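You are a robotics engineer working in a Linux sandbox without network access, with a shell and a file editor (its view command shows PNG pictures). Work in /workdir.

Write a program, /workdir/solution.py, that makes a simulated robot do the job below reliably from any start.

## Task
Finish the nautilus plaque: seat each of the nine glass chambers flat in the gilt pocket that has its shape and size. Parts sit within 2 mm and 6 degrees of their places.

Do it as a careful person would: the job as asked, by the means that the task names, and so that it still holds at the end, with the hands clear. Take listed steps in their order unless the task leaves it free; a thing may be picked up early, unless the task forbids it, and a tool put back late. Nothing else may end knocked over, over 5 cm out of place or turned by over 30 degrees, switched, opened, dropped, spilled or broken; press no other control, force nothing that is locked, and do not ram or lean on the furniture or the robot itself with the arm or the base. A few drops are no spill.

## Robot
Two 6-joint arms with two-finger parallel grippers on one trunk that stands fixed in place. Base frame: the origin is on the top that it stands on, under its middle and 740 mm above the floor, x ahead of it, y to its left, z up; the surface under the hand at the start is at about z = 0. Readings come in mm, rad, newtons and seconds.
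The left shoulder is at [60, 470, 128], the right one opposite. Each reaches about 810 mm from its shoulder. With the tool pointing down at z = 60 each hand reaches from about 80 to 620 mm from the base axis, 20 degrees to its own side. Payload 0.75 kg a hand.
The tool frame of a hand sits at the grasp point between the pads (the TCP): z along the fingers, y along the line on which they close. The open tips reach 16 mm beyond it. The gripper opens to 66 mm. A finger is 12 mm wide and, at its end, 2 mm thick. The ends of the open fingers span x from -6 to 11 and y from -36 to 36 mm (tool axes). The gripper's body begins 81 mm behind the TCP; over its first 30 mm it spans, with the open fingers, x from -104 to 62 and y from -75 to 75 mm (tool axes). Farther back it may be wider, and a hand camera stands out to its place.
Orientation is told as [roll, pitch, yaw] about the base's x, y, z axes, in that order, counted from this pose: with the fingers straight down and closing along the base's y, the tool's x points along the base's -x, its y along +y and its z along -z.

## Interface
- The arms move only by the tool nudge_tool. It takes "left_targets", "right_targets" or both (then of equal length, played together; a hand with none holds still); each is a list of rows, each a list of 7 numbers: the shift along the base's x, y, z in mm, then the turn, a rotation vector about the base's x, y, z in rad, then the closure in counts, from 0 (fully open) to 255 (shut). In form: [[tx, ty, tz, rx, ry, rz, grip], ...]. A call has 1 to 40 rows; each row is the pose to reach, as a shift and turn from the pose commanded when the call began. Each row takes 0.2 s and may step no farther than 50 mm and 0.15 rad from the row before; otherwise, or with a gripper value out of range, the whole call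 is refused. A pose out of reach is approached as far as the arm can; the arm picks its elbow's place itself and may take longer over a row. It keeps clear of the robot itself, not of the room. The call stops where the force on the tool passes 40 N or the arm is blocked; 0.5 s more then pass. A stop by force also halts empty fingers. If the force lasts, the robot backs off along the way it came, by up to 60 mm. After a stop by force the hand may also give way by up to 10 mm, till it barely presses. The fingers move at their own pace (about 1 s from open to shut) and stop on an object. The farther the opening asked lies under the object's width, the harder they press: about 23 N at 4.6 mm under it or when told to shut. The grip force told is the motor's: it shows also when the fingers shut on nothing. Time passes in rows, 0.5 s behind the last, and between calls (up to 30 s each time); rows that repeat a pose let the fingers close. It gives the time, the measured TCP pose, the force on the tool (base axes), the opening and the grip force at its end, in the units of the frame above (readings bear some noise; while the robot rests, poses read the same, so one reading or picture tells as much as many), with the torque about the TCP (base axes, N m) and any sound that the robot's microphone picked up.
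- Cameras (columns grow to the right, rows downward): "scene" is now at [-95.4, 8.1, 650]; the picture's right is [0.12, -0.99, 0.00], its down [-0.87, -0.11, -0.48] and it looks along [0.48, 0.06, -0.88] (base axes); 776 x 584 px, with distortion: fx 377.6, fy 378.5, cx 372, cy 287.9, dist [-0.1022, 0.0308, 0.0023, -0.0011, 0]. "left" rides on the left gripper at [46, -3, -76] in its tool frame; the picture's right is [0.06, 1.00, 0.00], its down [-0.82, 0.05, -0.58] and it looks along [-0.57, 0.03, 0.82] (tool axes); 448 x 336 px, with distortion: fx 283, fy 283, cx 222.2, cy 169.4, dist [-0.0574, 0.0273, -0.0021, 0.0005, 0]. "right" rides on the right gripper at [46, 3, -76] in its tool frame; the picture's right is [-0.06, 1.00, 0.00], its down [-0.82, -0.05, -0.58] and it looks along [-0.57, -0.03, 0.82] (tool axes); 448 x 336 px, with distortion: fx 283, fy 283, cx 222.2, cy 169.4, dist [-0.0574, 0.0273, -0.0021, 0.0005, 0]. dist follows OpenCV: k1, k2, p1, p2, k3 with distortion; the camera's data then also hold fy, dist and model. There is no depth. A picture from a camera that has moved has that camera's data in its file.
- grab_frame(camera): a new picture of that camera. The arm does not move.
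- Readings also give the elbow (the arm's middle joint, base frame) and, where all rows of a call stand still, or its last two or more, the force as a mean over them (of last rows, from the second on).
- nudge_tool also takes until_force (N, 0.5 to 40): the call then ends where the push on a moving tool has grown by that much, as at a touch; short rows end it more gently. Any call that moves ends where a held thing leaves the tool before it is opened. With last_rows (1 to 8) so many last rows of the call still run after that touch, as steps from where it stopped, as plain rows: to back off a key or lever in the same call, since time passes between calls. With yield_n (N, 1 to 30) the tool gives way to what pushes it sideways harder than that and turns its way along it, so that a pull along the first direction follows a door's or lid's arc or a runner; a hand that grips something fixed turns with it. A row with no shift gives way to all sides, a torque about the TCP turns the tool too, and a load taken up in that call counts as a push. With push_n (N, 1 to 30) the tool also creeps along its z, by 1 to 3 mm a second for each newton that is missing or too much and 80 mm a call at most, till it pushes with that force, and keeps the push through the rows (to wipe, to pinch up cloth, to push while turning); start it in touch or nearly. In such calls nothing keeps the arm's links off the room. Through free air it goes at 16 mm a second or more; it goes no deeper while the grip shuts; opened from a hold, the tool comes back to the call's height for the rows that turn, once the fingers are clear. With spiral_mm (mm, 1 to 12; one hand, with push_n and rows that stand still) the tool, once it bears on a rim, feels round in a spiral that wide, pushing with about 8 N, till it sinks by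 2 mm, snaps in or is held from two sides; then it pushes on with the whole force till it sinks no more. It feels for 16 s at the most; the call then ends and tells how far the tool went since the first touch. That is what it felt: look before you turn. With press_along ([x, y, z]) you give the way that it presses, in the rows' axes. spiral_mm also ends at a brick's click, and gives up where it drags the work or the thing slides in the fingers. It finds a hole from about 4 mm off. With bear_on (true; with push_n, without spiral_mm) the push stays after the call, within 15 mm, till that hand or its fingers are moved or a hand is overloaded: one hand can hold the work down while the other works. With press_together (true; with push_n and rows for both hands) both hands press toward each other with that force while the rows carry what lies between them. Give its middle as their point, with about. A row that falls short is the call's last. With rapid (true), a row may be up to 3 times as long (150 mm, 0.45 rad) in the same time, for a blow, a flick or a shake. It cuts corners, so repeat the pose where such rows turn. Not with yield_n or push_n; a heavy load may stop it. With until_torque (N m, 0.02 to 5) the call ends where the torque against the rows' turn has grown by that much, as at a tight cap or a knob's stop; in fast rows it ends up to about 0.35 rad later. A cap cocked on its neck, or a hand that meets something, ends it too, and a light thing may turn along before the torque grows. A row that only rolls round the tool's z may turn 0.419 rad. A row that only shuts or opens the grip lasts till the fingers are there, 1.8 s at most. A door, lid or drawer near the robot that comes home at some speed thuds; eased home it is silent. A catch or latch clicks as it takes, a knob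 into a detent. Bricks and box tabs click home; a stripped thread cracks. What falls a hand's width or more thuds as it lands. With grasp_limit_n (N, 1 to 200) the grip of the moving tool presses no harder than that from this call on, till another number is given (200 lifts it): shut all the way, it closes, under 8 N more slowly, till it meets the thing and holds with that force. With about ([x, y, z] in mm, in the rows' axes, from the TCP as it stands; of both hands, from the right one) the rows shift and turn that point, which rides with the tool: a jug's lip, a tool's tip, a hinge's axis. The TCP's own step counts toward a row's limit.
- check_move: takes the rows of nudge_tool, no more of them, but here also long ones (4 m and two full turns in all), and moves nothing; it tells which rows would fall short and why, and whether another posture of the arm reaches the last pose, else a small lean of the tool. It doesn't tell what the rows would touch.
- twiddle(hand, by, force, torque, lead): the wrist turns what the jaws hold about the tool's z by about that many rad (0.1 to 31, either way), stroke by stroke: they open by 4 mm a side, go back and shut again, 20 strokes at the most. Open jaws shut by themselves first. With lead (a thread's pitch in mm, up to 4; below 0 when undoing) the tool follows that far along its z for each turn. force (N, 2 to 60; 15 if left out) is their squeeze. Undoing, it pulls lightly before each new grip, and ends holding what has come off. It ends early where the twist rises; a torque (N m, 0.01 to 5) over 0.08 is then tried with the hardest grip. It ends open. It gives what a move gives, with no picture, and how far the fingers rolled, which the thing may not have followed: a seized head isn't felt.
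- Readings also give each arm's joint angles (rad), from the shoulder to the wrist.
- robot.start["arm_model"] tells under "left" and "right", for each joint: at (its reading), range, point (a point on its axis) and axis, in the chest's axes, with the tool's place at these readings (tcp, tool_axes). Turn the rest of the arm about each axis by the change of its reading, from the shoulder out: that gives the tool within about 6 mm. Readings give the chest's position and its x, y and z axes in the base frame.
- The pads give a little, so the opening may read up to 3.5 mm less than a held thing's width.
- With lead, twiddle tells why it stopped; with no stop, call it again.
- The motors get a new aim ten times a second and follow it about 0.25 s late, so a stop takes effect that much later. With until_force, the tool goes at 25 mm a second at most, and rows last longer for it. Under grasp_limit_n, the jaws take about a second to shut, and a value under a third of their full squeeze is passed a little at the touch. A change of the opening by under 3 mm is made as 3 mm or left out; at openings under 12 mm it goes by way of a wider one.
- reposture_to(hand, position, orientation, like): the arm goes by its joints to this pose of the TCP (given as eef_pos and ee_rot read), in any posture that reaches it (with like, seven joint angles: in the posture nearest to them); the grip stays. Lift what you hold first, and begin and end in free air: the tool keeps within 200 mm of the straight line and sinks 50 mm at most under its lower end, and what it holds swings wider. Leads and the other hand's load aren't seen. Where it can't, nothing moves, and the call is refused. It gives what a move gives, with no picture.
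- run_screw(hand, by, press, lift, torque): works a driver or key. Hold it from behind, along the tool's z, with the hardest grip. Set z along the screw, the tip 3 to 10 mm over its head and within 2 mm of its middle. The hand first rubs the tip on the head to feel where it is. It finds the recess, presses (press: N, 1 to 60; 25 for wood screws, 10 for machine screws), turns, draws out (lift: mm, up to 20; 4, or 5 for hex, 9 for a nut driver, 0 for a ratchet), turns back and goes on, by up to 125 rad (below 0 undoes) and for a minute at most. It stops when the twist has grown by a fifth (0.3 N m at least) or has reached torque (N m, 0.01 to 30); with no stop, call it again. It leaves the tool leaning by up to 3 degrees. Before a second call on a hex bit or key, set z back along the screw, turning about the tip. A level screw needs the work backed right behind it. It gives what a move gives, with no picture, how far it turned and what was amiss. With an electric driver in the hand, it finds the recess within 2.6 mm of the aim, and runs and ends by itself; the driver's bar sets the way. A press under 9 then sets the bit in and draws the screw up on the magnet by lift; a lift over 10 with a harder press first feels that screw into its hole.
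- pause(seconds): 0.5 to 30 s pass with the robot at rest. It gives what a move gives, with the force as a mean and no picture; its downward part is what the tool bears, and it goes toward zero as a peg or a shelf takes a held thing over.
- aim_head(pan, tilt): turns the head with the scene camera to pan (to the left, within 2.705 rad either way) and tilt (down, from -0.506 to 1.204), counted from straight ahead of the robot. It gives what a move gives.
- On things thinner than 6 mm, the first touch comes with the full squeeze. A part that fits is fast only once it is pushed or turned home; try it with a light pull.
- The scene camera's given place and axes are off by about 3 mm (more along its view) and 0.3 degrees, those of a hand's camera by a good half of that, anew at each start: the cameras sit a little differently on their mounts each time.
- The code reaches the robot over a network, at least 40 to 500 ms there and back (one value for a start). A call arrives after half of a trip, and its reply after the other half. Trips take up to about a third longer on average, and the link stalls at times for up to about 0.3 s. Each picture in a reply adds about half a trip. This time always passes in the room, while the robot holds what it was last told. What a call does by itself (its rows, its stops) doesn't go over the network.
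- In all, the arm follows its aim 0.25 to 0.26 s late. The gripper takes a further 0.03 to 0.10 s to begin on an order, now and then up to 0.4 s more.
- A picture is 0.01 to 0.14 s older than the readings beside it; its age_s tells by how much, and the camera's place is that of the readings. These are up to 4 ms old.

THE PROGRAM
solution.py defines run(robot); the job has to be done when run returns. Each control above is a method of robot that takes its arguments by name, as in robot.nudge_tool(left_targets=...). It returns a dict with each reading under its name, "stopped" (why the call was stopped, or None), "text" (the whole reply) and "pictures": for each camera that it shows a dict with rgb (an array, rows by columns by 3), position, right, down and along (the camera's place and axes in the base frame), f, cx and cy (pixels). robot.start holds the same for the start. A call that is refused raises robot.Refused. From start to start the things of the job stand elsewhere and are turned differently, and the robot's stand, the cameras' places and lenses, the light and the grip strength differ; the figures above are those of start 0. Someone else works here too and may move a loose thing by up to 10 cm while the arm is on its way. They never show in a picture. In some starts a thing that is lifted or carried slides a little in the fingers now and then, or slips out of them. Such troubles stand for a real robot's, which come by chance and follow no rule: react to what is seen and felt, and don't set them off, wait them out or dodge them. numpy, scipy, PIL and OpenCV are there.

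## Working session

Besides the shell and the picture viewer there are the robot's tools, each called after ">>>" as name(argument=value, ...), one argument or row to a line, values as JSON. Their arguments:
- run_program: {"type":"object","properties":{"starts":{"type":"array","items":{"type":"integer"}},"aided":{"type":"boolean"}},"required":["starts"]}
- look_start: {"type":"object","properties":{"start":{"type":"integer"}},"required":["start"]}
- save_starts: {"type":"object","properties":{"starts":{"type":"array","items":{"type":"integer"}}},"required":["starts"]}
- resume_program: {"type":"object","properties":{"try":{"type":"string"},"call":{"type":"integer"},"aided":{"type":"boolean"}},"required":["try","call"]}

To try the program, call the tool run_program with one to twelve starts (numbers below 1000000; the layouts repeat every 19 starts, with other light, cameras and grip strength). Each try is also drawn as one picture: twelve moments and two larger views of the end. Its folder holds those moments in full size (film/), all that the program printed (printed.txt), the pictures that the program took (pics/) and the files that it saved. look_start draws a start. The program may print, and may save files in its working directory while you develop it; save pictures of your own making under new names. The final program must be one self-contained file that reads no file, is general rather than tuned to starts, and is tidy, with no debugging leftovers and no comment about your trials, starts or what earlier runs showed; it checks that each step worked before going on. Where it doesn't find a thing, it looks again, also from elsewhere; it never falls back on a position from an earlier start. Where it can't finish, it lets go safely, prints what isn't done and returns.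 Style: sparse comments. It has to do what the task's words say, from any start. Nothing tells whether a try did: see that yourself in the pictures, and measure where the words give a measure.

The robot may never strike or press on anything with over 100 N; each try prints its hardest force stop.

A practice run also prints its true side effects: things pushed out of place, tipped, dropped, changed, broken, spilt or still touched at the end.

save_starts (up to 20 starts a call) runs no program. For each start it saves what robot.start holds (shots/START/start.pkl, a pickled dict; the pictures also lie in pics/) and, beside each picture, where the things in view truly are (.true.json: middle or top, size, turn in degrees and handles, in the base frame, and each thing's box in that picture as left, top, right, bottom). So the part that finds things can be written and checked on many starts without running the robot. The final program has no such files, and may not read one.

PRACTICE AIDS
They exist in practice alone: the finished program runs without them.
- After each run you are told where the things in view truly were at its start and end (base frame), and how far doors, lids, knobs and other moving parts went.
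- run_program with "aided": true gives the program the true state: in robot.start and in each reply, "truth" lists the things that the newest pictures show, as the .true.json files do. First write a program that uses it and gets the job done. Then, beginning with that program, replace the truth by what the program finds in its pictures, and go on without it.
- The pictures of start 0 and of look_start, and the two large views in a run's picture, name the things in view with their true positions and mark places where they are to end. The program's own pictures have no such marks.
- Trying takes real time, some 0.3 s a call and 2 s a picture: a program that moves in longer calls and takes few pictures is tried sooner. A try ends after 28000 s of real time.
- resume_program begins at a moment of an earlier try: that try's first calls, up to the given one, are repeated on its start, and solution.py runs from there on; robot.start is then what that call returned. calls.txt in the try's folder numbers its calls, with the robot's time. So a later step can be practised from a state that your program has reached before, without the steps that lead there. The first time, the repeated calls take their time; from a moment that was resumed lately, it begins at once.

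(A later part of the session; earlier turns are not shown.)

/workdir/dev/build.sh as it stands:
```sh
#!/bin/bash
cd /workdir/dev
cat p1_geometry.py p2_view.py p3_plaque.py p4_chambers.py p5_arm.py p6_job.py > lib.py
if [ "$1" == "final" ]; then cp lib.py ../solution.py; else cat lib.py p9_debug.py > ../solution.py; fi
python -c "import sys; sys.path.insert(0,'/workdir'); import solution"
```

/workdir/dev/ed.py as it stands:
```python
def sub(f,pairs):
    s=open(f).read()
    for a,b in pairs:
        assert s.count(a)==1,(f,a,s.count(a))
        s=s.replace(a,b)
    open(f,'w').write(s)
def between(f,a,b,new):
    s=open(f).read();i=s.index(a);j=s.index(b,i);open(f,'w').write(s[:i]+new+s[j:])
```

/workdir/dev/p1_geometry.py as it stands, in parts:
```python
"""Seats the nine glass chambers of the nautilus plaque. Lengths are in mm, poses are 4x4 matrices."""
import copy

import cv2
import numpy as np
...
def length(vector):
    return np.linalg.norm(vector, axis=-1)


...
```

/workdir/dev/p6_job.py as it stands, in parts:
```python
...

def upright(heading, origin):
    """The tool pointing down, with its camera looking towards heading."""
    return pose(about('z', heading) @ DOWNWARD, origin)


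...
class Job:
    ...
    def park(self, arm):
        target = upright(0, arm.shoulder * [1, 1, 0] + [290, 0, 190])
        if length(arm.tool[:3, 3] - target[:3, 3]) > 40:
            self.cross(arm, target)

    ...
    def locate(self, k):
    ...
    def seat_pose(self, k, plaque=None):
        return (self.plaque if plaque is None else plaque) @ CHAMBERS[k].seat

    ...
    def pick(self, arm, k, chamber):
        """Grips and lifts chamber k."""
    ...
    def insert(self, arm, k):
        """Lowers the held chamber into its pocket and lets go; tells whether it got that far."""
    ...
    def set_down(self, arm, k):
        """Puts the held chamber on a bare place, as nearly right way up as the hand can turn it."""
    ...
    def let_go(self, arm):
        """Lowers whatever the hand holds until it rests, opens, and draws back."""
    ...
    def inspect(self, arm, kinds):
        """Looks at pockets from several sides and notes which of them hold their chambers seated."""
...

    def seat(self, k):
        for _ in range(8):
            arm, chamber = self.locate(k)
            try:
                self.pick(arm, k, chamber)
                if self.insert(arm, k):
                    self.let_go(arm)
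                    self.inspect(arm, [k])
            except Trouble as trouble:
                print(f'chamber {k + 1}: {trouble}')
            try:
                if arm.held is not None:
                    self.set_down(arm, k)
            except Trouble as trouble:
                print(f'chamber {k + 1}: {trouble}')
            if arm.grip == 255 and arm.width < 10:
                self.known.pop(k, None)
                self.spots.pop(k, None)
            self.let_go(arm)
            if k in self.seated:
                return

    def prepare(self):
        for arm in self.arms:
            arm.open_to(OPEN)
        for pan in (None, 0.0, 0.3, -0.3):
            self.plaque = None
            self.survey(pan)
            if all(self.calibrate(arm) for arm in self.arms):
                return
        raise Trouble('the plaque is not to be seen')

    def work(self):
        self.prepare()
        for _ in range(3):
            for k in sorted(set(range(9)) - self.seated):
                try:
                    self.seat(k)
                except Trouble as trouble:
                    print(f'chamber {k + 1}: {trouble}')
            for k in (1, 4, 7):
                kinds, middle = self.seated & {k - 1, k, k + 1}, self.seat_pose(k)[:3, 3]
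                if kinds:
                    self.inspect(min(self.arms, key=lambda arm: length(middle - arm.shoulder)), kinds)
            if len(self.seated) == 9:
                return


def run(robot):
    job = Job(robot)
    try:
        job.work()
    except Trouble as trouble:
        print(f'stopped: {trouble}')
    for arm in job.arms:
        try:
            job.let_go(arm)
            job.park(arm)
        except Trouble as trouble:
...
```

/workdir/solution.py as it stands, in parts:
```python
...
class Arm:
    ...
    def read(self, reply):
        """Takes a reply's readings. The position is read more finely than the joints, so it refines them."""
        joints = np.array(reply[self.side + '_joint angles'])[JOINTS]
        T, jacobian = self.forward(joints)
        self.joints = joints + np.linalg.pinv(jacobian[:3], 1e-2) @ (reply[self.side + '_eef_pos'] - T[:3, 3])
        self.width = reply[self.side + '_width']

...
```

```bash
cd /workdir/dev; cp p6_job.py p6_job.bak; cat > /tmp/e.py <<'EOF'
from ed import *
between('p6_job.py', "    def seat(self, k):\n", "    def prepare(self):\n", '''    def place(self, arm, k, chamber):
        self.pick(arm, k, chamber)
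        if self.insert(arm, k):
            self.let_go(arm)
            self.inspect(arm, [k])

    def seat(self, k):
        for _ in range(8):
            arm, chamber = self.locate(k)
            with reporting(f'chamber {k + 1}'):
                self.place(arm, k, chamber)
            if arm.held is not None:
                with reporting(f'chamber {k + 1}'):
                    self.set_down(arm, k)
            if arm.grip == 255 and arm.width < 10:
                self.known.pop(k, None)
                self.spots.pop(k, None)
            self.let_go(arm)
            if k in self.seated:
                return

''')
s = open('p6_job.py').read()
i = s.index("    def work(self):\n")
s = s[:i] + '''    def work(self):
        self.prepare()
        for _ in range(3):
            for k in sorted(set(range(9)) - self.seated):
                with reporting(f'chamber {k + 1}'):
                    self.seat(k)
            for k in (1, 4, 7):
                kinds, middle = self.seated & {k - 1, k, k + 1}, self.seat_pose(k)[:3, 3]
                if kinds:
                    with reporting('last check'):
                        self.inspect(min(self.arms, key=lambda arm: length(middle - arm.shoulder)), kinds)
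            if len(self.seated) == 9:
                return


def run(robot):
    job = Job(robot)
    with reporting('stopped', Exception):
        job.work()
    for arm in job.arms:
        with reporting(f'the {arm.side} arm is not parked'):
            job.let_go(arm)
            job.park(arm)
    missing = [k + 1 for k in range(9) if k not in job.seated]
    print(f'not seated, counted from the smallest: {missing}' if missing else 'all nine chambers are seated')
'''
s = s.replace('''def upright(heading, origin):''', '''@contextmanager
def reporting(subject, kind=Trouble):
    try:
        yield
    except kind as trouble:
        print(f'{subject}: {trouble}')


def upright(heading, origin):''')
open('p6_job.py', 'w').write(s)
sub('p1_geometry.py', [("import copy\n", "import copy\nfrom contextlib import contextmanager\n")])
EOF
python /tmp/e.py 2>&1 || (cp /tmp/e.py ./e_tmp.py; python e_tmp.py; rm e_tmp.py); ./build.sh final; diff p6_job.bak p6_job.py; cat > /tmp/unused.py <<'EOF'
import ast, collections, re
src = open('/workdir/solution.py').read()
tree = ast.parse(src)
defs = []
for n in ast.walk(tree):
    if isinstance(n, (ast.FunctionDef, ast.ClassDef)): defs.append(n.name)
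for n in tree.body:
    if isinstance(n, ast.Assign):
        for t in n.targets:
            defs += [x.id for x in ast.walk(t) if isinstance(x, ast.Name)]
for n in ast.walk(tree):
    if isinstance(n, ast.Attribute) and isinstance(n.ctx, ast.Store): defs.append(n.attr)
loads = collections.Counter()
for n in ast.walk(tree):
    if isinstance(n, ast.Name) and isinstance(n.ctx, ast.Load): loads[n.id] += 1
    if isinstance(n, ast.Attribute) and isinstance(n.ctx, ast.Load): loads[n.attr] += 1
print('never loaded:', sorted({d for d in defs if not loads[d]}))
for f in ast.walk(tree):
    if isinstance(f, ast.FunctionDef):
        st = {x.id for x in ast.walk(f) if isinstance(x, ast.Name) and isinstance(x.ctx, ast.Store)} | {a.arg for a in f.args.args}
        ld = {x.id for x in ast.walk(f) if isinstance(x, ast.Name) and isinstance(x.ctx, ast.Load)}
        if st - ld - {'_', 'self'}: print(f.name, st - ld - {'_', 'self'})
print(max(map(len, src.splitlines())), len(src.splitlines()), [ (i+1,len(l)) for i,l in enumerate(src.splitlines()) if len(l)>130])
EOF
python /tmp/unused.py
```

```text
Traceback (most recent call last):
  File "/tmp/e.py", line 1, in <module>
    from ed import *
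ModuleNotFoundError: No module named 'ed'
9a10,17
> @contextmanager
> def reporting(subject, kind=Trouble):
>     try:
>         yield
>     except kind as trouble:
>         print(f'{subject}: {trouble}')
> 
> 
505a514,519
>     def place(self, arm, k, chamber):
>         self.pick(arm, k, chamber)
>         if self.insert(arm, k):
>             self.let_go(arm)
>             self.inspect(arm, [k])
> 
509,517c523,526
<             try:
<                 self.pick(arm, k, chamber)
<                 if self.insert(arm, k):
<                     self.let_go(arm)
<                     self.inspect(arm, [k])
<             except Trouble as trouble:
<                 print(f'chamber {k + 1}: {trouble}')
<             try:
<                 if arm.held is not None:
---
>             with reporting(f'chamber {k + 1}'):
>                 self.place(arm, k, chamber)
>             if arm.held is not None:
>                 with reporting(f'chamber {k + 1}'):
519,520d527
<             except Trouble as trouble:
<                 print(f'chamber {k + 1}: {trouble}')
542c549
<                 try:
---
>                 with reporting(f'chamber {k + 1}'):
544,545d550
<                 except Trouble as trouble:
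<                     print(f'chamber {k + 1}: {trouble}')
549c554,555
<                     self.inspect(min(self.arms, key=lambda arm: length(middle - arm.shoulder)), kinds)
---
>                     with reporting('last check'):
>                         self.inspect(min(self.arms, key=lambda arm: length(middle - arm.shoulder)), kinds)
556c562
<     try:
---
>     with reporting('stopped', Exception):
558,559d563
<     except Trouble as trouble:
<         print(f'stopped: {trouble}')
561c565
<         try:
---
>         with reporting(f'the {arm.side} arm is not parked'):
564,565d567
<         except Trouble as trouble:
<             print(f'the {arm.side} arm is not parked: {trouble}')
never loaded: ['__init__', 'run']
138 1360 [(227, 131), (432, 135), (531, 133), (711, 131), (727, 136), (944, 138), (1056, 134), (1093, 134), (1279, 134)]
```

>>> run_program(
  starts=[100,101,102,103,104,105],
  aided=false,
)

```text
start 100: the program ran to its end; ended at 833 s after 477 calls; force stops 0; side effects: none; picture: runs/024_start100/film.png
truly, at the start (base frame, mm): teal glass chamber middle [198.0, 160.0, 16.0], turned -50.0 degrees; teal glass chamber middle [209.0, -284.0, 16.0], turned -87.0 degrees; teal glass chamber middle [189.0, 226.0, 16.0], turned -104.0 degrees; blue glass chamber middle [142.0, -174.0, 11.0], turned -45.0 degrees; blue glass chamber middle [152.0, 312.0, 14.0], turned -136.0 degrees; green glass chamber middle [236.0, -176.0, 16.0], turned 61.0 degrees; green glass chamber middle [353.0, 152.0, 12.0], turned 152.0 degrees; white glass chamber middle [192.0, -373.0, 16.0], turned -8.0 degrees; brown glass chamber middle [346.0, 318.0, 14.0], turned -55.0 degrees; nautilus plaque middle [248.0, -5.0, 13.0], turned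 -90.0 degrees; left glass chamber board middle [248.0, 245.0, 4.0], turned -90.0 degrees; right glass chamber board middle [248.0, -256.0, 4.0], turned -89.0 degrees
truly, at the end (base frame, mm): teal glass chamber middle [267.0, -42.0, 28.0], turned -89.0 degrees; teal glass chamber middle [291.0, -38.0, 28.0], turned -90.0 degrees; teal glass chamber middle [305.0, -15.0, 28.0], turned -91.0 degrees; blue glass chamber middle [306.0, 20.0, 28.0], turned -90.0 degrees; blue glass chamber middle [291.0, 42.0, 28.0], turned -90.0 degrees; green glass chamber middle [248.0, 51.0, 28.0], turned -90.0 degrees; green glass chamber middle [215.0, 41.0, 28.0], turned -90.0 degrees; white glass chamber middle [199.0, 3.0, 28.0], turned -90.0 degrees; brown glass chamber middle [199.0, -45.0, 28.0], turned -90.0 degrees; right glass chamber board middle [248.0, -256.0, 4.0], turned -89.0 degrees; left glass chamber board middle [248.0, 245.0, 4.0], turned -90.0 degrees
all nine chambers are seated

start 101: the program ran to its end; ended at 909 s after 515 calls; force stops 0; side effects: none; picture: runs/024_start101/film.png
truly, at the start (base frame, mm): teal glass chamber middle [267.0, 227.0, 16.0], turned -9.0 degrees; teal glass chamber middle [315.0, -260.0, 16.0], turned 146.0 degrees; teal glass chamber middle [171.0, 89.0, 16.0], turned 28.0 degrees; blue glass chamber middle [337.0, -195.0, 16.0], turned -168.0 degrees; blue glass chamber middle [163.0, 193.0, 16.0], turned 57.0 degrees; green glass chamber middle [292.0, 102.0, 16.0], turned -93.0 degrees; white glass chamber middle [152.0, -335.0, 15.0], turned -175.0 degrees; brown glass chamber middle [319.0, 316.0, 14.0], turned 30.0 degrees; nautilus plaque middle [248.0, -55.0, 13.0], turned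 -90.0 degrees; left glass chamber board middle [248.0, 195.0, 4.0], turned -90.0 degrees; right glass chamber board middle [248.0, -305.0, 4.0], turned -90.0 degrees
truly, at the end (base frame, mm): teal glass chamber middle [268.0, -92.0, 28.0], turned -89.0 degrees; teal glass chamber middle [291.0, -88.0, 28.0], turned -90.0 degrees; teal glass chamber middle [306.0, -65.0, 28.0], turned -90.0 degrees; blue glass chamber middle [307.0, -30.0, 28.0], turned -90.0 degrees; blue glass chamber middle [291.0, -7.0, 28.0], turned -90.0 degrees; green glass chamber middle [248.0, 1.0, 28.0], turned -90.0 degrees; green glass chamber middle [215.0, -9.0, 28.0], turned -90.0 degrees; white glass chamber middle [199.0, -47.0, 28.0], turned -90.0 degrees; brown glass chamber middle [199.0, -95.0, 28.0], turned -90.0 degrees; right glass chamber board middle [248.0, -305.0, 4.0], turned -90.0 degrees; left glass chamber board middle [248.0, 195.0, 4.0], turned -90.0 degrees
chamber 5: it slipped out of the fingers
chamber 9: it slipped out of the fingers
all nine chambers are seated

start 102: the program ran to its end; ended at 790 s after 418 calls; force stops 0; side effects: none; picture: runs/024_start102/film.png
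truly, at the start (base frame, mm): teal glass chamber middle [219.0, 202.0, 16.0], turned 129.0 degrees; teal glass chamber middle [168.0, -144.0, 16.0], turned 97.0 degrees; teal glass chamber middle [165.0, 238.0, 16.0], turned -122.0 degrees; blue glass chamber middle [198.0, -224.0, 16.0], turned -155.0 degrees; blue glass chamber middle [183.0, 325.0, 16.0], turned 54.0 degrees; green glass chamber middle [175.0, -316.0, 16.0], turned -38.0 degrees; green glass chamber middle [348.0, 188.0, 14.0], turned 29.0 degrees; white glass chamber middle [240.0, -159.0, 16.0], turned -86.0 degrees; brown glass chamber middle [328.0, 325.0, 16.0], turned -34.0 degrees; nautilus plaque middle [248.0, -5.0, 13.0], turned -90.0 degrees; left glass chamber board middle [256.0, 254.0, 4.0], turned -96.0 degrees; right glass chamber board middle [257.0, -247.0, 4.0], turned -89.0 degrees
truly, at the end (base frame, mm): teal glass chamber middle [267.0, -42.0, 28.0], turned -90.0 degrees; teal glass chamber middle [292.0, -38.0, 28.0], turned -90.0 degrees; teal glass chamber middle [305.0, -14.0, 28.0], turned -90.0 degrees; blue glass chamber middle [307.0, 20.0, 28.0], turned -90.0 degrees; blue glass chamber middle [291.0, 42.0, 28.0], turned -90.0 degrees; green glass chamber middle [249.0, 51.0, 28.0], turned -90.0 degrees; green glass chamber middle [215.0, 41.0, 28.0], turned -90.0 degrees; white glass chamber middle [199.0, 3.0, 28.0], turned -90.0 degrees; brown glass chamber middle [199.0, -45.0, 28.0], turned -90.0 degrees; left glass chamber board middle [256.0, 254.0, 4.0], turned -96.0 degrees; right glass chamber board middle [257.0, -247.0, 4.0], turned -89.0 degrees
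chamber 8: it is no longer where it was
all nine chambers are seated

start 103: the program ran to its end; ended at 868 s after 485 calls; force stops 0; side effects: none; picture: runs/024_start103/film.png
truly, at the start (base frame, mm): teal glass chamber middle [246.0, 177.0, 16.0], turned -37.0 degrees; teal glass chamber middle [160.0, -240.0, 16.0], turned 64.0 degrees; teal glass chamber middle [168.0, 369.0, 13.0], turned -171.0 degrees; blue glass chamber middle [168.0, -155.0, 16.0], turned 63.0 degrees; blue glass chamber middle [312.0, 238.0, 16.0], turned -47.0 degrees; green glass chamber middle [268.0, -176.0, 16.0], turned 172.0 degrees; green glass chamber middle [323.0, 159.0, 16.0], turned 6.0 degrees; white glass chamber middle [248.0, -331.0, 16.0], turned -38.0 degrees; brown glass chamber middle [314.0, 322.0, 16.0], turned 167.0 degrees; left glass chamber board middle [248.0, 245.0, 4.0], turned -90.0 degrees; right glass chamber board middle [248.0, -255.0, 4.0], turned -90.0 degrees
truly, at the end (base frame, mm): teal glass chamber middle [267.0, -42.0, 28.0], turned -90.0 degrees; teal glass chamber middle [292.0, -37.0, 28.0], turned -90.0 degrees; teal glass chamber middle [305.0, -15.0, 28.0], turned -90.0 degrees; blue glass chamber middle [306.0, 20.0, 28.0], turned -90.0 degrees; blue glass chamber middle [291.0, 43.0, 28.0], turned -90.0 degrees; green glass chamber middle [249.0, 51.0, 28.0], turned -90.0 degrees; green glass chamber middle [216.0, 41.0, 28.0], turned -90.0 degrees; white glass chamber middle [199.0, 3.0, 28.0], turned -90.0 degrees; brown glass chamber middle [199.0, -45.0, 28.0], turned -91.0 degrees; left glass chamber board middle [248.0, 245.0, 4.0], turned -90.0 degrees; right glass chamber board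 middle [248.0, -255.0, 4.0], turned -90.0 degrees
chamber 3: the fingers did not get round it
all nine chambers are seated

start 104: the program ran to its end; ended at 862 s after 442 calls; force stops 0; side effects: none; picture: runs/024_start104/film.png
truly, at the start (base frame, mm): teal glass chamber middle [172.0, 215.0, 16.0], turned 169.0 degrees; teal glass chamber middle [338.0, -170.0, 16.0], turned -104.0 degrees; teal glass chamber middle [227.0, 272.0, 16.0], turned 172.0 degrees; blue glass chamber middle [225.0, -240.0, 16.0], turned -27.0 degrees; blue glass chamber middle [201.0, 363.0, 16.0], turned 119.0 degrees; green glass chamber middle [244.0, -175.0, 16.0], turned 175.0 degrees; green glass chamber middle [346.0, 214.0, 14.0], turned -42.0 degrees; white glass chamber middle [341.0, -270.0, 16.0], turned 109.0 degrees; brown glass chamber middle [336.0, 322.0, 16.0], turned -126.0 degrees; nautilus plaque middle [248.0, -5.0, 13.0], turned -90.0 degrees; right glass chamber board middle [248.0, -255.0, 4.0], turned -90.0 degrees; left glass chamber board middle [258.0, 294.0, 4.0], turned -97.0 degrees
truly, at the end (base frame, mm): teal glass chamber middle [267.0, -42.0, 28.0], turned -90.0 degrees; teal glass chamber middle [291.0, -37.0, 28.0], turned -90.0 degrees; teal glass chamber middle [306.0, -15.0, 28.0], turned -91.0 degrees; blue glass chamber middle [306.0, 19.0, 28.0], turned -90.0 degrees; blue glass chamber middle [291.0, 43.0, 28.0], turned -90.0 degrees; green glass chamber middle [248.0, 50.0, 28.0], turned -90.0 degrees; green glass chamber middle [215.0, 41.0, 28.0], turned -89.0 degrees; white glass chamber middle [198.0, 4.0, 28.0], turned -90.0 degrees; brown glass chamber middle [199.0, -45.0, 28.0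], turned -90.0 degrees; left glass chamber board middle [258.0, 294.0, 4.0], turned -97.0 degrees; right glass chamber board middle [248.0, -255.0, 4.0], turned -90.0 degrees
all nine chambers are seated

start 105: the program ran to its end; ended at 768 s after 415 calls; force stops 0; side effects: none; picture: runs/024_start105/film.png
truly, at the start (base frame, mm): teal glass chamber middle [257.0, 219.0, 16.0], turned 142.0 degrees; teal glass chamber middle [345.0, -335.0, 13.0], turned 64.0 degrees; teal glass chamber middle [201.0, 267.0, 16.0], turned -142.0 degrees; blue glass chamber middle [169.0, -201.0, 16.0], turned 46.0 degrees; blue glass chamber middle [171.0, 175.0, 16.0], turned 47.0 degrees; green glass chamber middle [278.0, -233.0, 16.0], turned 159.0 degrees; green glass chamber middle [346.0, 201.0, 15.0], turned -78.0 degrees; white glass chamber middle [198.0, -357.0, 16.0], turned -104.0 degrees; brown glass chamber middle [343.0, 345.0, 16.0], turned 71.0 degrees; left glass chamber board middle [253.0, 265.0, 4.0], turned -92.0 degrees; right glass chamber board middle [248.0, -255.0, 4.0], turned -90.0 degrees
truly, at the end (base frame, mm): teal glass chamber middle [267.0, -42.0, 28.0], turned -90.0 degrees; teal glass chamber middle [292.0, -38.0, 28.0], turned -90.0 degrees; teal glass chamber middle [306.0, -15.0, 28.0], turned -90.0 degrees; blue glass chamber middle [306.0, 20.0, 28.0], turned -90.0 degrees; blue glass chamber middle [291.0, 42.0, 28.0], turned -90.0 degrees; green glass chamber middle [248.0, 50.0, 28.0], turned -90.0 degrees; green glass chamber middle [216.0, 41.0, 28.0], turned -90.0 degrees; white glass chamber middle [198.0, 3.0, 28.0], turned -90.0 degrees; brown glass chamber middle [199.0,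 -45.0, 28.0], turned -91.0 degrees; left glass chamber board middle [253.0, 265.0, 4.0], turned -92.0 degrees; right glass chamber board middle [248.0, -255.0, 4.0], turned -90.0 degrees
all nine chambers are seated
```

View /workdir/runs/024_start101/film.png

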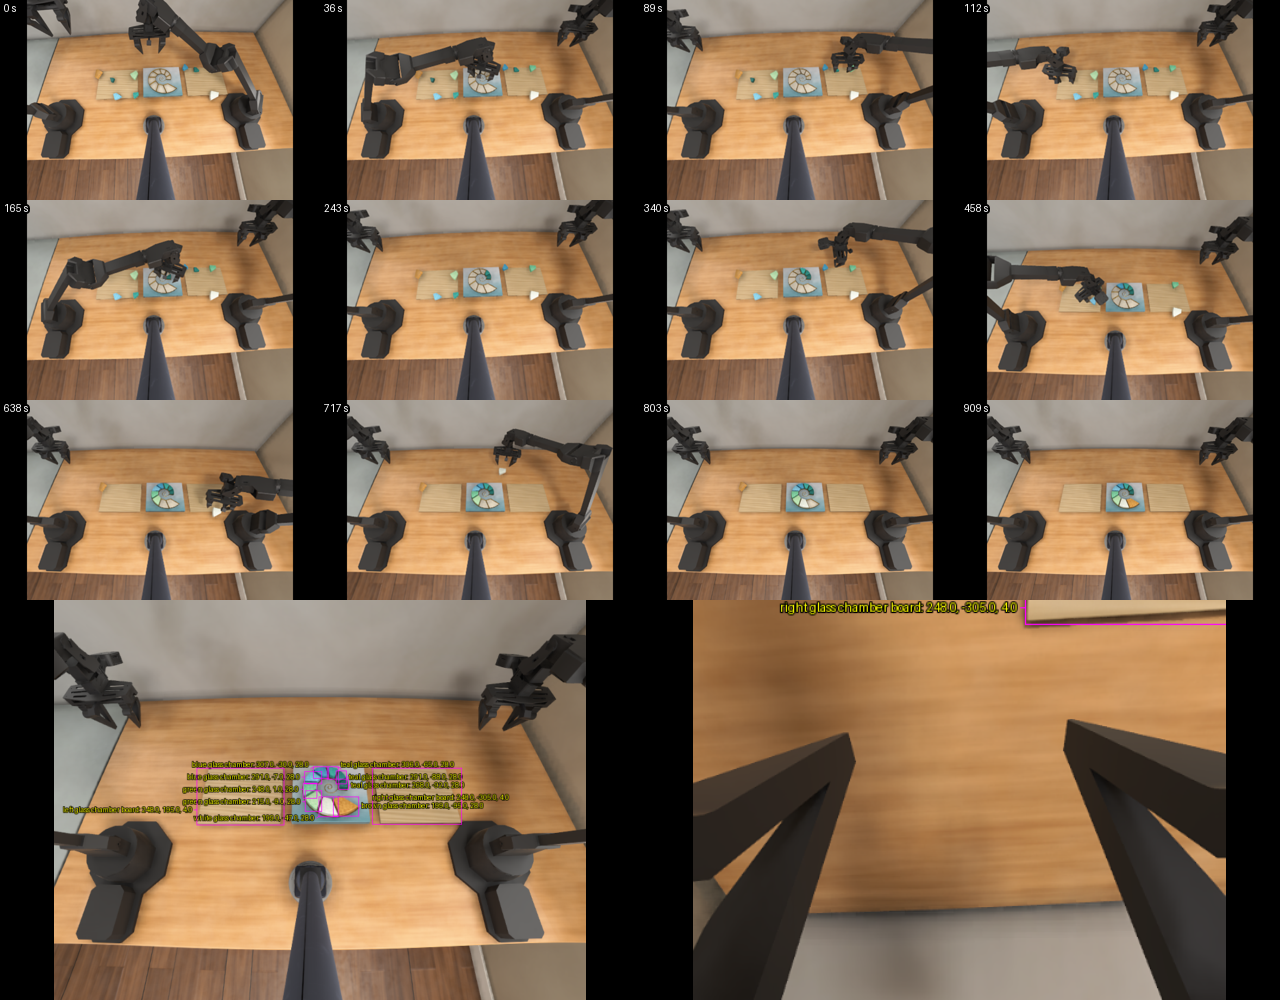

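```bash
cd /workdir/runs/024_start101; ls; cat printed.txt; grep -n -i -E "stop|thud|sound|left the" calls.txt | cut -c1-250 | head -20; sed -n 1,6p calls.txt | cut -c1-250
```

```text
calls.txt
film
film.png
pics
printed.txt
solution.py
chamber 5: it slipped out of the fingers
chamber 9: it slipped out of the fingers
all nine chambers are seated
1 1.0 s nudge_tool
2 1.9 s nudge_tool
3 7.4 s nudge_tool
4 14.4 s nudge_tool
5 16.0 s nudge_tool
6 16.0 s grab_frame
```

>>> run_program(
  starts=[106,107,108,109,110,111,112],
  aided=false,
)

```text
start 106: the program ran to its end; ended at 976 s after 517 calls; force stops 0; side effects: none; picture: runs/025_start106/film.png
truly, at the start (base frame, mm): teal glass chamber middle [293.0, 133.0, 16.0], turned -44.0 degrees; teal glass chamber middle [345.0, -187.0, 14.0], turned -105.0 degrees; teal glass chamber middle [229.0, 211.0, 16.0], turned 100.0 degrees; blue glass chamber middle [226.0, -211.0, 16.0], turned -107.0 degrees; blue glass chamber middle [150.0, 336.0, 14.0], turned -31.0 degrees; green glass chamber middle [272.0, -383.0, 13.0], turned 24.0 degrees; green glass chamber middle [310.0, 207.0, 16.0], turned 34.0 degrees; white glass chamber middle [162.0, -358.0, 16.0], turned 64.0 degrees; brown glass chamber middle [259.0, 327.0, 16.0], turned -19.0 degrees; left glass chamber board middle [248.0, 245.0, 4.0], turned -90.0 degrees; right glass chamber board middle [248.0, -255.0, 4.0], turned -90.0 degrees; nautilus plaque middle [248.0, -5.0, 13.0], turned -90.0 degrees
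truly, at the end (base frame, mm): teal glass chamber middle [267.0, -42.0, 28.0], turned -90.0 degrees; teal glass chamber middle [292.0, -37.0, 28.0], turned -90.0 degrees; teal glass chamber middle [305.0, -14.0, 28.0], turned -91.0 degrees; blue glass chamber middle [306.0, 20.0, 28.0], turned -90.0 degrees; blue glass chamber middle [291.0, 43.0, 28.0], turned -90.0 degrees; green glass chamber middle [248.0, 51.0, 28.0], turned -90.0 degrees; green glass chamber middle [215.0, 41.0, 28.0], turned -90.0 degrees; white glass chamber middle [199.0, 4.0, 28.0], turned -90.0 degrees; brown glass chamber middle [199.0, -46.0, 28.0], turned -90.0 degrees; left glass chamber board middle [248.0, 245.0, 4.0], turned -90.0 degrees; right glass chamber board middle [248.0, -255.0, 4.0], turned -90.0 degrees
all nine chambers are seated

start 107: the program ran to its end; ended at 784 s after 408 calls; force stops 0; side effects: none; picture: runs/025_start107/film.png
truly, at the start (base frame, mm): teal glass chamber middle [195.0, 141.0, 16.0], turned -54.0 degrees; teal glass chamber middle [346.0, -234.0, 13.0], turned -124.0 degrees; teal glass chamber middle [172.0, 265.0, 16.0], turned -81.0 degrees; blue glass chamber middle [148.0, -280.0, 11.0], turned -59.0 degrees; blue glass chamber middle [226.0, 286.0, 16.0], turned -90.0 degrees; green glass chamber middle [263.0, -237.0, 16.0], turned -59.0 degrees; green glass chamber middle [347.0, 202.0, 15.0], turned 92.0 degrees; white glass chamber middle [264.0, -349.0, 16.0], turned -165.0 degrees; brown glass chamber middle [290.0, 334.0, 16.0], turned 108.0 degrees; nautilus plaque middle [248.0, -5.0, 13.0], turned -90.0 degrees; left glass chamber board middle [252.0, 248.0, 4.0], turned -89.0 degrees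; right glass chamber board middle [248.0, -255.0, 4.0], turned -90.0 degrees
truly, at the end (base frame, mm): teal glass chamber middle [268.0, -42.0, 28.0], turned -90.0 degrees; teal glass chamber middle [292.0, -38.0, 28.0], turned -90.0 degrees; teal glass chamber middle [305.0, -15.0, 28.0], turned -90.0 degrees; blue glass chamber middle [306.0, 19.0, 28.0], turned -90.0 degrees; blue glass chamber middle [291.0, 43.0, 28.0], turned -90.0 degrees; green glass chamber middle [248.0, 51.0, 28.0], turned -90.0 degrees; green glass chamber middle [215.0, 41.0, 28.0], turned -90.0 degrees; white glass chamber middle [199.0, 3.0, 28.0], turned -90.0 degrees; brown glass chamber middle [199.0, -45.0, 28.0], turned -90.0 degrees; right glass chamber board middle [248.0, -255.0, 4.0], turned -90.0 degrees; left glass chamber board middle [252.0, 248.0, 4.0], turned -89.0 degrees
all nine chambers are seated

start 108: the program ran to its end; ended at 829 s after 463 calls; force stops 0; side effects: none; picture: runs/025_start108/film.png
truly, at the start (base frame, mm): teal glass chamber middle [234.0, 254.0, 16.0], turned -165.0 degrees; teal glass chamber middle [330.0, -201.0, 16.0], turned 141.0 degrees; teal glass chamber middle [145.0, 236.0, 11.0], turned -99.0 degrees; blue glass chamber middle [237.0, -152.0, 16.0], turned -65.0 degrees; blue glass chamber middle [203.0, 333.0, 16.0], turned -105.0 degrees; green glass chamber middle [179.0, -210.0, 16.0], turned 179.0 degrees; green glass chamber middle [249.0, 174.0, 16.0], turned 120.0 degrees; white glass chamber middle [256.0, -361.0, 16.0], turned -163.0 degrees; brown glass chamber middle [317.0, 314.0, 16.0], turned -13.0 degrees; right glass chamber board middle [248.0, -255.0, 4.0], turned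 -90.0 degrees; left glass chamber board middle [253.0, 239.0, 4.0], turned -91.0 degrees
truly, at the end (base frame, mm): teal glass chamber middle [268.0, -42.0, 28.0], turned -90.0 degrees; teal glass chamber middle [292.0, -38.0, 28.0], turned -90.0 degrees; teal glass chamber middle [306.0, -15.0, 28.0], turned -91.0 degrees; blue glass chamber middle [307.0, 20.0, 28.0], turned -90.0 degrees; blue glass chamber middle [291.0, 42.0, 28.0], turned -90.0 degrees; green glass chamber middle [249.0, 51.0, 28.0], turned -90.0 degrees; green glass chamber middle [216.0, 41.0, 28.0], turned -90.0 degrees; white glass chamber middle [198.0, 3.0, 28.0], turned -90.0 degrees; brown glass chamber middle [199.0, -46.0, 28.0], turned -90.0 degrees; right glass chamber board middle [248.0, -255.0, 4.0], turned -90.0 degrees; left glass chamber board middle [253.0, 239.0, 4.0], turned -91.0 degrees
chamber 6: it is no longer where it was
all nine chambers are seated

start 109: the program ran to its end; ended at 763 s after 424 calls; force stops 0; side effects: none; picture: runs/025_start109/film.png
truly, at the start (base frame, mm): teal glass chamber middle [212.0, 175.0, 16.0], turned 14.0 degrees; teal glass chamber middle [330.0, -174.0, 16.0], turned -168.0 degrees; teal glass chamber middle [220.0, 257.0, 16.0], turned 163.0 degrees; blue glass chamber middle [192.0, -286.0, 16.0], turned 148.0 degrees; blue glass chamber middle [165.0, 345.0, 16.0], turned 39.0 degrees; green glass chamber middle [310.0, -284.0, 16.0], turned 166.0 degrees; green glass chamber middle [335.0, 177.0, 16.0], turned 71.0 degrees; white glass chamber middle [201.0, -380.0, 14.0], turned -79.0 degrees; brown glass chamber middle [344.0, 347.0, 15.0], turned 18.0 degrees; left glass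 chamber board middle [248.0, 245.0, 4.0], turned -90.0 degrees; right glass chamber board middle [248.0, -255.0, 4.0], turned -90.0 degrees
truly, at the end (base frame, mm): teal glass chamber middle [268.0, -42.0, 28.0], turned -90.0 degrees; teal glass chamber middle [292.0, -38.0, 28.0], turned -90.0 degrees; teal glass chamber middle [306.0, -14.0, 28.0], turned -91.0 degrees; blue glass chamber middle [307.0, 20.0, 28.0], turned -90.0 degrees; blue glass chamber middle [291.0, 43.0, 28.0], turned -90.0 degrees; green glass chamber middle [248.0, 51.0, 28.0], turned -90.0 degrees; green glass chamber middle [215.0, 41.0, 28.0], turned -90.0 degrees; white glass chamber middle [199.0, 3.0, 28.0], turned -90.0 degrees; brown glass chamber middle [199.0, -46.0, 28.0], turned -90.0 degrees; right glass chamber board middle [248.0, -255.0, 4.0], turned -90.0 degrees; left glass chamber board middle [248.0, 245.0, 4.0], turned -90.0 degrees
all nine chambers are seated

start 110: the program ran to its end; ended at 935 s after 476 calls; force stops 0; side effects: none; picture: runs/025_start110/film.png
truly, at the start (base frame, mm): teal glass chamber middle [147.0, 251.0, 8.0], turned -138.0 degrees; teal glass chamber middle [347.0, -175.0, 13.0], turned 18.0 degrees; teal glass chamber middle [200.0, 209.0, 16.0], turned -92.0 degrees; blue glass chamber middle [163.0, -305.0, 16.0], turned -13.0 degrees; blue glass chamber middle [224.0, 350.0, 16.0], turned 106.0 degrees; green glass chamber middle [167.0, -163.0, 16.0], turned -103.0 degrees; green glass chamber middle [324.0, 203.0, 16.0], turned -41.0 degrees; white glass chamber middle [339.0, -327.0, 16.0], turned 50.0 degrees; brown glass chamber middle [329.0, 305.0, 16.0], turned -117.0 degrees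; right glass chamber board middle [248.0, -255.0, 4.0], turned -90.0 degrees; left glass chamber board middle [248.0, 245.0, 4.0], turned -90.0 degrees
truly, at the end (base frame, mm): teal glass chamber middle [268.0, -42.0, 28.0], turned -90.0 degrees; teal glass chamber middle [292.0, -37.0, 28.0], turned -89.0 degrees; teal glass chamber middle [305.0, -14.0, 28.0], turned -90.0 degrees; blue glass chamber middle [306.0, 19.0, 28.0], turned -90.0 degrees; blue glass chamber middle [291.0, 43.0, 28.0], turned -90.0 degrees; green glass chamber middle [248.0, 51.0, 28.0], turned -90.0 degrees; green glass chamber middle [216.0, 41.0, 28.0], turned -90.0 degrees; white glass chamber middle [199.0, 3.0, 28.0], turned -90.0 degrees; brown glass chamber middle [199.0, -45.0, 28.0], turned -90.0 degrees; right glass chamber board middle [248.0, -255.0, 4.0], turned -90.0 degrees; left glass chamber board middle [248.0, 245.0, 4.0], turned -90.0 degrees
all nine chambers are seated

start 111: the program ran to its end; ended at 842 s after 431 calls; force stops 0; side effects: none; picture: runs/025_start111/film.png
truly, at the start (base frame, mm): teal glass chamber middle [154.0, 149.0, 16.0], turned -52.0 degrees; teal glass chamber middle [158.0, -161.0, 16.0], turned 49.0 degrees; teal glass chamber middle [196.0, 204.0, 16.0], turned 56.0 degrees; blue glass chamber middle [199.0, -265.0, 16.0], turned -4.0 degrees; blue glass chamber middle [105.0, 234.0, 13.0], turned 93.0 degrees; green glass chamber middle [139.0, -340.0, 16.0], turned 31.0 degrees; green glass chamber middle [292.0, 193.0, 16.0], turned -20.0 degrees; white glass chamber middle [218.0, -337.0, 16.0], turned -121.0 degrees; brown glass chamber middle [251.0, 284.0, 16.0], turned -107.0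 degrees; left glass chamber board middle [206.0, 233.0, 4.0], turned -92.0 degrees; right glass chamber board middle [198.0, -255.0, 4.0], turned -90.0 degrees
truly, at the end (base frame, mm): teal glass chamber middle [217.0, -42.0, 28.0], turned -90.0 degrees; teal glass chamber middle [242.0, -37.0, 28.0], turned -90.0 degrees; teal glass chamber middle [255.0, -14.0, 28.0], turned -91.0 degrees; blue glass chamber middle [256.0, 19.0, 28.0], turned -90.0 degrees; blue glass chamber middle [241.0, 42.0, 28.0], turned -90.0 degrees; green glass chamber middle [199.0, 51.0, 28.0], turned -90.0 degrees; green glass chamber middle [166.0, 41.0, 28.0], turned -90.0 degrees; white glass chamber middle [148.0, 3.0, 28.0], turned -90.0 degrees; brown glass chamber middle [149.0, -46.0, 28.0], turned -90.0 degrees; right glass chamber board middle [198.0, -255.0, 4.0], turned -90.0 degrees; left glass chamber board middle [206.0, 233.0, 4.0], turned -92.0 degrees
all nine chambers are seated

start 112: the program ran to its end; ended at 988 s after 500 calls; force stops 0; side effects: none; picture: runs/025_start112/film.png
truly, at the start (base frame, mm): teal glass chamber middle [303.0, 286.0, 16.0], turned 29.0 degrees; teal glass chamber middle [359.0, -290.0, 8.0], turned 19.0 degrees; teal glass chamber middle [162.0, 219.0, 16.0], turned 128.0 degrees; blue glass chamber middle [296.0, -368.0, 16.0], turned -47.0 degrees; blue glass chamber middle [204.0, 148.0, 16.0], turned -133.0 degrees; green glass chamber middle [205.0, -260.0, 16.0], turned 149.0 degrees; green glass chamber middle [313.0, 147.0, 16.0], turned 54.0 degrees; white glass chamber middle [170.0, -377.0, 16.0], turned 153.0 degrees; brown glass chamber middle [337.0, 367.0, 14.0], turned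 6.0 degrees; right glass chamber board middle [256.0, -263.0, 4.0], turned -92.0 degrees; left glass chamber board middle [248.0, 245.0, 4.0], turned -90.0 degrees
truly, at the end (base frame, mm): teal glass chamber middle [268.0, -42.0, 28.0], turned -91.0 degrees; teal glass chamber middle [292.0, -38.0, 28.0], turned -90.0 degrees; teal glass chamber middle [305.0, -14.0, 28.0], turned -91.0 degrees; blue glass chamber middle [307.0, 19.0, 28.0], turned -90.0 degrees; blue glass chamber middle [291.0, 43.0, 28.0], turned -90.0 degrees; green glass chamber middle [249.0, 51.0, 28.0], turned -90.0 degrees; green glass chamber middle [216.0, 41.0, 28.0], turned -90.0 degrees; white glass chamber middle [199.0, 3.0, 28.0], turned -90.0 degrees; brown glass chamber middle [199.0, -46.0, 28.0], turned -90.0 degrees; right glass chamber board middle [256.0, -263.0, 4.0], turned -92.0 degrees; left glass chamber board middle [248.0, 245.0, 4.0], turned -90.0 degrees
chamber 8: the fingers did not get round it
all nine chambers are seated
```

>>> run_program(
  starts=[113,114,115,116,117,118],
  aided=false,
)

```text
start 113: the program ran to its end; ended at 825 s after 442 calls; force stops 0; side effects: none; picture: runs/026_start113/film.png
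truly, at the start (base frame, mm): teal glass chamber middle [94.0, 270.0, 8.0], turned 94.0 degrees; teal glass chamber middle [168.0, -146.0, 16.0], turned -5.0 degrees; teal glass chamber middle [95.0, 219.0, 12.0], turned -147.0 degrees; blue glass chamber middle [104.0, -206.0, 15.0], turned -101.0 degrees; blue glass chamber middle [153.0, 325.0, 16.0], turned -60.0 degrees; green glass chamber middle [287.0, -252.0, 17.0], turned -118.0 degrees; green glass chamber middle [233.0, 172.0, 16.0], turned -103.0 degrees; white glass chamber middle [212.0, -380.0, 14.0], turned 161.0 degrees; brown glass chamber middle [204.0, 249.0, 16.0], turned -163.0 degrees; nautilus plaque middle [198.0, -5.0, 13.0], turned -90.0 degrees; left glass chamber board middle [198.0, 245.0, 4.0], turned -90.0 degrees; right glass chamber board middle [198.0, -255.0, 4.0], turned -90.0 degrees
truly, at the end (base frame, mm): teal glass chamber middle [217.0, -42.0, 28.0], turned -90.0 degrees; teal glass chamber middle [242.0, -38.0, 28.0], turned -90.0 degrees; teal glass chamber middle [256.0, -14.0, 28.0], turned -90.0 degrees; blue glass chamber middle [257.0, 20.0, 28.0], turned -90.0 degrees; blue glass chamber middle [241.0, 42.0, 28.0], turned -90.0 degrees; green glass chamber middle [199.0, 51.0, 28.0], turned -90.0 degrees; green glass chamber middle [165.0, 41.0, 28.0], turned -90.0 degrees; white glass chamber middle [148.0, 3.0, 28.0], turned -90.0 degrees; brown glass chamber middle [149.0, -45.0, 28.0], turned -90.0 degrees; right glass chamber board middle [198.0, -255.0, 4.0], turned -90.0 degrees; left glass chamber board middle [198.0, 245.0, 4.0], turned -90.0 degrees
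all nine chambers are seated

start 114: the program ran to its end; ended at 1031 s after 503 calls; force stops 0; side effects: none; picture: runs/026_start114/film.png
truly, at the start (base frame, mm): teal glass chamber middle [178.0, 152.0, 16.0], turned -155.0 degrees; teal glass chamber middle [255.0, -231.0, 16.0], turned 27.0 degrees; teal glass chamber middle [247.0, 202.0, 16.0], turned -149.0 degrees; blue glass chamber middle [181.0, -234.0, 16.0], turned 43.0 degrees; blue glass chamber middle [186.0, 302.0, 16.0], turned -177.0 degrees; green glass chamber middle [310.0, -310.0, 16.0], turned 72.0 degrees; green glass chamber middle [324.0, 173.0, 16.0], turned 37.0 degrees; white glass chamber middle [197.0, -337.0, 16.0], turned 179.0 degrees; brown glass chamber middle [331.0, 343.0, 16.0], turned 132.0 degrees; right glass chamber board middle [248.0, -255.0, 4.0], turned -90.0 degrees; left glass chamber board middle [248.0, 245.0, 4.0], turned -90.0 degrees
truly, at the end (base frame, mm): teal glass chamber middle [268.0, -42.0, 28.0], turned -90.0 degrees; teal glass chamber middle [292.0, -37.0, 28.0], turned -90.0 degrees; teal glass chamber middle [306.0, -15.0, 28.0], turned -90.0 degrees; blue glass chamber middle [307.0, 19.0, 28.0], turned -90.0 degrees; blue glass chamber middle [291.0, 42.0, 28.0], turned -90.0 degrees; green glass chamber middle [249.0, 51.0, 28.0], turned -90.0 degrees; green glass chamber middle [216.0, 41.0, 28.0], turned -90.0 degrees; white glass chamber middle [198.0, 3.0, 28.0], turned -90.0 degrees; brown glass chamber middle [199.0, -46.0, 28.0], turned -90.0 degrees; right glass chamber board middle [248.0, -255.0, 4.0], turned -90.0 degrees; left glass chamber board middle [248.0, 245.0, 4.0], turned -90.0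 degrees
chamber 3: it slipped out of the fingers
all nine chambers are seated

start 115: the program ran to its end; ended at 1147 s after 542 calls; force stops 0; side effects: none; picture: runs/026_start115/film.png
truly, at the start (base frame, mm): teal glass chamber middle [229.0, 117.0, 6.0], turned -166.0 degrees; teal glass chamber middle [199.0, -161.0, 16.0], turned 115.0 degrees; teal glass chamber middle [213.0, 321.0, 16.0], turned 17.0 degrees; blue glass chamber middle [295.0, -223.0, 16.0], turned 176.0 degrees; blue glass chamber middle [346.0, 140.0, 14.0], turned -11.0 degrees; green glass chamber middle [325.0, -330.0, 16.0], turned -56.0 degrees; green glass chamber middle [266.0, 198.0, 16.0], turned 161.0 degrees; white glass chamber middle [197.0, -340.0, 16.0], turned -60.0 degrees; brown glass chamber middle [320.0, 289.0, 16.0], turned -101.0 degrees; nautilus plaque middle [248.0, -5.0, 13.0], turned -90.0 degrees; left glass chamber board middle [252.0, 249.0, 4.0], turned -92.0 degrees; right glass chamber board middle [248.0, -255.0, 4.0], turned -90.0 degrees
truly, at the end (base frame, mm): teal glass chamber middle [267.0, -42.0, 28.0], turned -90.0 degrees; teal glass chamber middle [292.0, -37.0, 28.0], turned -90.0 degrees; teal glass chamber middle [305.0, -14.0, 28.0], turned -91.0 degrees; blue glass chamber middle [306.0, 20.0, 28.0], turned -90.0 degrees; blue glass chamber middle [291.0, 43.0, 28.0], turned -90.0 degrees; green glass chamber middle [249.0, 50.0, 28.0], turned -90.0 degrees; green glass chamber middle [216.0, 41.0, 28.0], turned -90.0 degrees; white glass chamber middle [199.0, 3.0, 28.0], turned -90.0 degrees; brown glass chamber middle [199.0, -45.0, 28.0], turned -91.0 degrees; right glass chamber board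 middle [248.0, -255.0, 4.0], turned -90.0 degrees; left glass chamber board middle [252.0, 249.0, 4.0], turned -92.0 degrees
chamber 1: the fingers did not get round it
chamber 1: the fingers did not get round it
chamber 1: the fingers did not get round it
all nine chambers are seated

start 116: the program ran to its end; ended at 917 s after 452 calls; force stops 0; side effects: none; picture: runs/026_start116/film.png
truly, at the start (base frame, mm): teal glass chamber middle [254.0, 162.0, 16.0], turned -127.0 degrees; teal glass chamber middle [322.0, -301.0, 16.0], turned 174.0 degrees; teal glass chamber middle [206.0, 257.0, 16.0], turned 39.0 degrees; blue glass chamber middle [219.0, -161.0, 16.0], turned -81.0 degrees; blue glass chamber middle [156.0, 323.0, 16.0], turned 134.0 degrees; green glass chamber middle [170.0, -351.0, 15.0], turned -19.0 degrees; green glass chamber middle [327.0, 190.0, 16.0], turned -98.0 degrees; white glass chamber middle [165.0, -271.0, 15.0], turned -152.0 degrees; brown glass chamber middle [329.0, 275.0, 16.0], turned 20.0 degrees; right glass chamber board middle [258.0, -247.0, 4.0], turned -87.0 degrees; left glass chamber board middle [248.0, 245.0, 4.0], turned -90.0 degrees
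truly, at the end (base frame, mm): teal glass chamber middle [267.0, -42.0, 28.0], turned -90.0 degrees; teal glass chamber middle [292.0, -38.0, 28.0], turned -89.0 degrees; teal glass chamber middle [306.0, -14.0, 28.0], turned -90.0 degrees; blue glass chamber middle [307.0, 19.0, 28.0], turned -90.0 degrees; blue glass chamber middle [291.0, 42.0, 28.0], turned -90.0 degrees; green glass chamber middle [249.0, 51.0, 28.0], turned -90.0 degrees; green glass chamber middle [216.0, 41.0, 28.0], turned -90.0 degrees; white glass chamber middle [198.0, 4.0, 28.0], turned -90.0 degrees; brown glass chamber middle [199.0, -45.0, 28.0], turned -91.0 degrees; right glass chamber board middle [258.0, -247.0, 4.0], turned -87.0 degrees; left glass chamber board middle [248.0, 245.0, 4.0], turned -90.0 degrees
all nine chambers are seated

start 117: the program ran to its end; ended at 785 s after 423 calls; force stops 0; side effects: none; picture: runs/026_start117/film.png
truly, at the start (base frame, mm): teal glass chamber middle [180.0, 268.0, 16.0], turned 177.0 degrees; teal glass chamber middle [218.0, -233.0, 16.0], turned 169.0 degrees; teal glass chamber middle [308.0, 171.0, 16.0], turned 37.0 degrees; blue glass chamber middle [298.0, -251.0, 16.0], turned 178.0 degrees; blue glass chamber middle [161.0, 336.0, 16.0], turned 50.0 degrees; green glass chamber middle [349.0, -307.0, 13.0], turned 99.0 degrees; green glass chamber middle [334.0, 234.0, 16.0], turned -87.0 degrees; white glass chamber middle [208.0, -360.0, 16.0], turned -80.0 degrees; brown glass chamber middle [330.0, 361.0, 16.0], turned 110.0 degrees; nautilus plaque middle [248.0, -5.0, 13.0], turned -90.0 degrees; left glass chamber board middle [248.0, 245.0, 4.0], turned -90.0 degrees;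 right glass chamber board middle [248.0, -255.0, 4.0], turned -90.0 degrees
truly, at the end (base frame, mm): teal glass chamber middle [267.0, -42.0, 28.0], turned -90.0 degrees; teal glass chamber middle [292.0, -37.0, 28.0], turned -90.0 degrees; teal glass chamber middle [306.0, -14.0, 28.0], turned -91.0 degrees; blue glass chamber middle [307.0, 19.0, 28.0], turned -90.0 degrees; blue glass chamber middle [291.0, 43.0, 28.0], turned -90.0 degrees; green glass chamber middle [249.0, 51.0, 28.0], turned -90.0 degrees; green glass chamber middle [215.0, 41.0, 28.0], turned -90.0 degrees; white glass chamber middle [199.0, 3.0, 28.0], turned -90.0 degrees; brown glass chamber middle [200.0, -45.0, 28.0], turned -90.0 degrees; right glass chamber board middle [248.0, -255.0, 4.0], turned -90.0 degrees; left glass chamber board middle [248.0, 245.0, 4.0], turned -90.0 degrees
all nine chambers are seated

start 118: the program ran to its end; ended at 791 s after 421 calls; force stops 0; side effects: none; picture: runs/026_start118/film.png
truly, at the start (base frame, mm): teal glass chamber middle [209.0, 149.0, 16.0], turned 117.0 degrees; teal glass chamber middle [245.0, -150.0, 16.0], turned 85.0 degrees; teal glass chamber middle [284.0, 226.0, 16.0], turned 98.0 degrees; blue glass chamber middle [150.0, -173.0, 14.0], turned 1.0 degrees; blue glass chamber middle [203.0, 325.0, 16.0], turned -60.0 degrees; green glass chamber middle [233.0, -255.0, 16.0], turned -167.0 degrees; green glass chamber middle [341.0, 158.0, 15.0], turned -61.0 degrees; white glass chamber middle [246.0, -358.0, 16.0], turned -29.0 degrees; brown glass chamber middle [352.0, 341.0, 13.0], turned -32.0 degrees; right glass chamber board middle [248.0, -255.0, 4.0], turned -90.0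 degrees; left glass chamber board middle [248.0, 245.0, 4.0], turned -90.0 degrees
truly, at the end (base frame, mm): teal glass chamber middle [267.0, -41.0, 28.0], turned -90.0 degrees; teal glass chamber middle [292.0, -37.0, 28.0], turned -90.0 degrees; teal glass chamber middle [306.0, -14.0, 28.0], turned -91.0 degrees; blue glass chamber middle [307.0, 20.0, 28.0], turned -90.0 degrees; blue glass chamber middle [291.0, 43.0, 28.0], turned -90.0 degrees; green glass chamber middle [248.0, 50.0, 28.0], turned -90.0 degrees; green glass chamber middle [215.0, 42.0, 28.0], turned -90.0 degrees; white glass chamber middle [198.0, 3.0, 28.0], turned -90.0 degrees; brown glass chamber middle [199.0, -45.0, 28.0], turned -91.0 degrees; right glass chamber board middle [248.0, -255.0, 4.0], turned -90.0 degrees; left glass chamber board middle [248.0, 245.0, 4.0], turned -90.0 degrees
all nine chambers are seated
```

```bash
cd /workdir/runs/026_start115; ls pics | grep png | wc -l; ls pics | grep png | sed -n '1,34p' | tr '\n' ' '; echo; ls pics | grep png | tail -6 | tr '\n' ' '; python - <<'EOF'
import cv2, glob, numpy as np
fs = sorted(glob.glob('pics/*.png'))
hand = [f for f in fs if 'scene' not in f]
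pick = hand[10:22:2] + hand[-6::2]
ims = []
for f in pick:
    im = cv2.imread(f); cv2.putText(im, f[5:-4], (5, 18), 0, 0.6, (255,255,255), 2); ims.append(im)
cv2.imwrite('/workdir/dev/m1.png', np.vstack([np.hstack(ims[i:i+3]) for i in (0,3,6)]))
EOF
cmp /workdir/solution.py /workdir/runs/026_start115/solution.py && cmp /workdir/solution.py /workdir/runs/024_start100/solution.py && echo same; grep -n -E "open\(|pickle|truth|import |print\(" /workdir/solution.py
```

```text
139
000_left.png 000_right.png 000_scene.png 006_scene.png 010_left.png 014_left.png 019_left.png 024_left.png 030_right.png 034_right.png 039_right.png 044_right.png 050_left.png 054_left.png 059_left.png 064_left.png 066_left.png 068_left.png 074_left.png 078_left.png 082_left.png 087_left.png 089_left.png 092_left.png 098_left.png 101_left.png 107_left.png 112_left.png 114_left.png 116_left.png 122_left.png 125_left.png 130_left.png 135_left.png 
578_right.png 581_right.png 586_left.png 589_left.png 592_left.png 595_left.png same
2:import copy
3:from contextlib import contextmanager
5:import cv2
6:import numpy as np
7:from scipy import ndimage
8:from scipy.optimize import least_squares
9:from scipy.spatial.transform import Rotation
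806:        print(f'{subject}: {trouble}')
1360:    print(f'not seated, counted from the smallest: {missing}' if missing else 'all nine chambers are seated')
```

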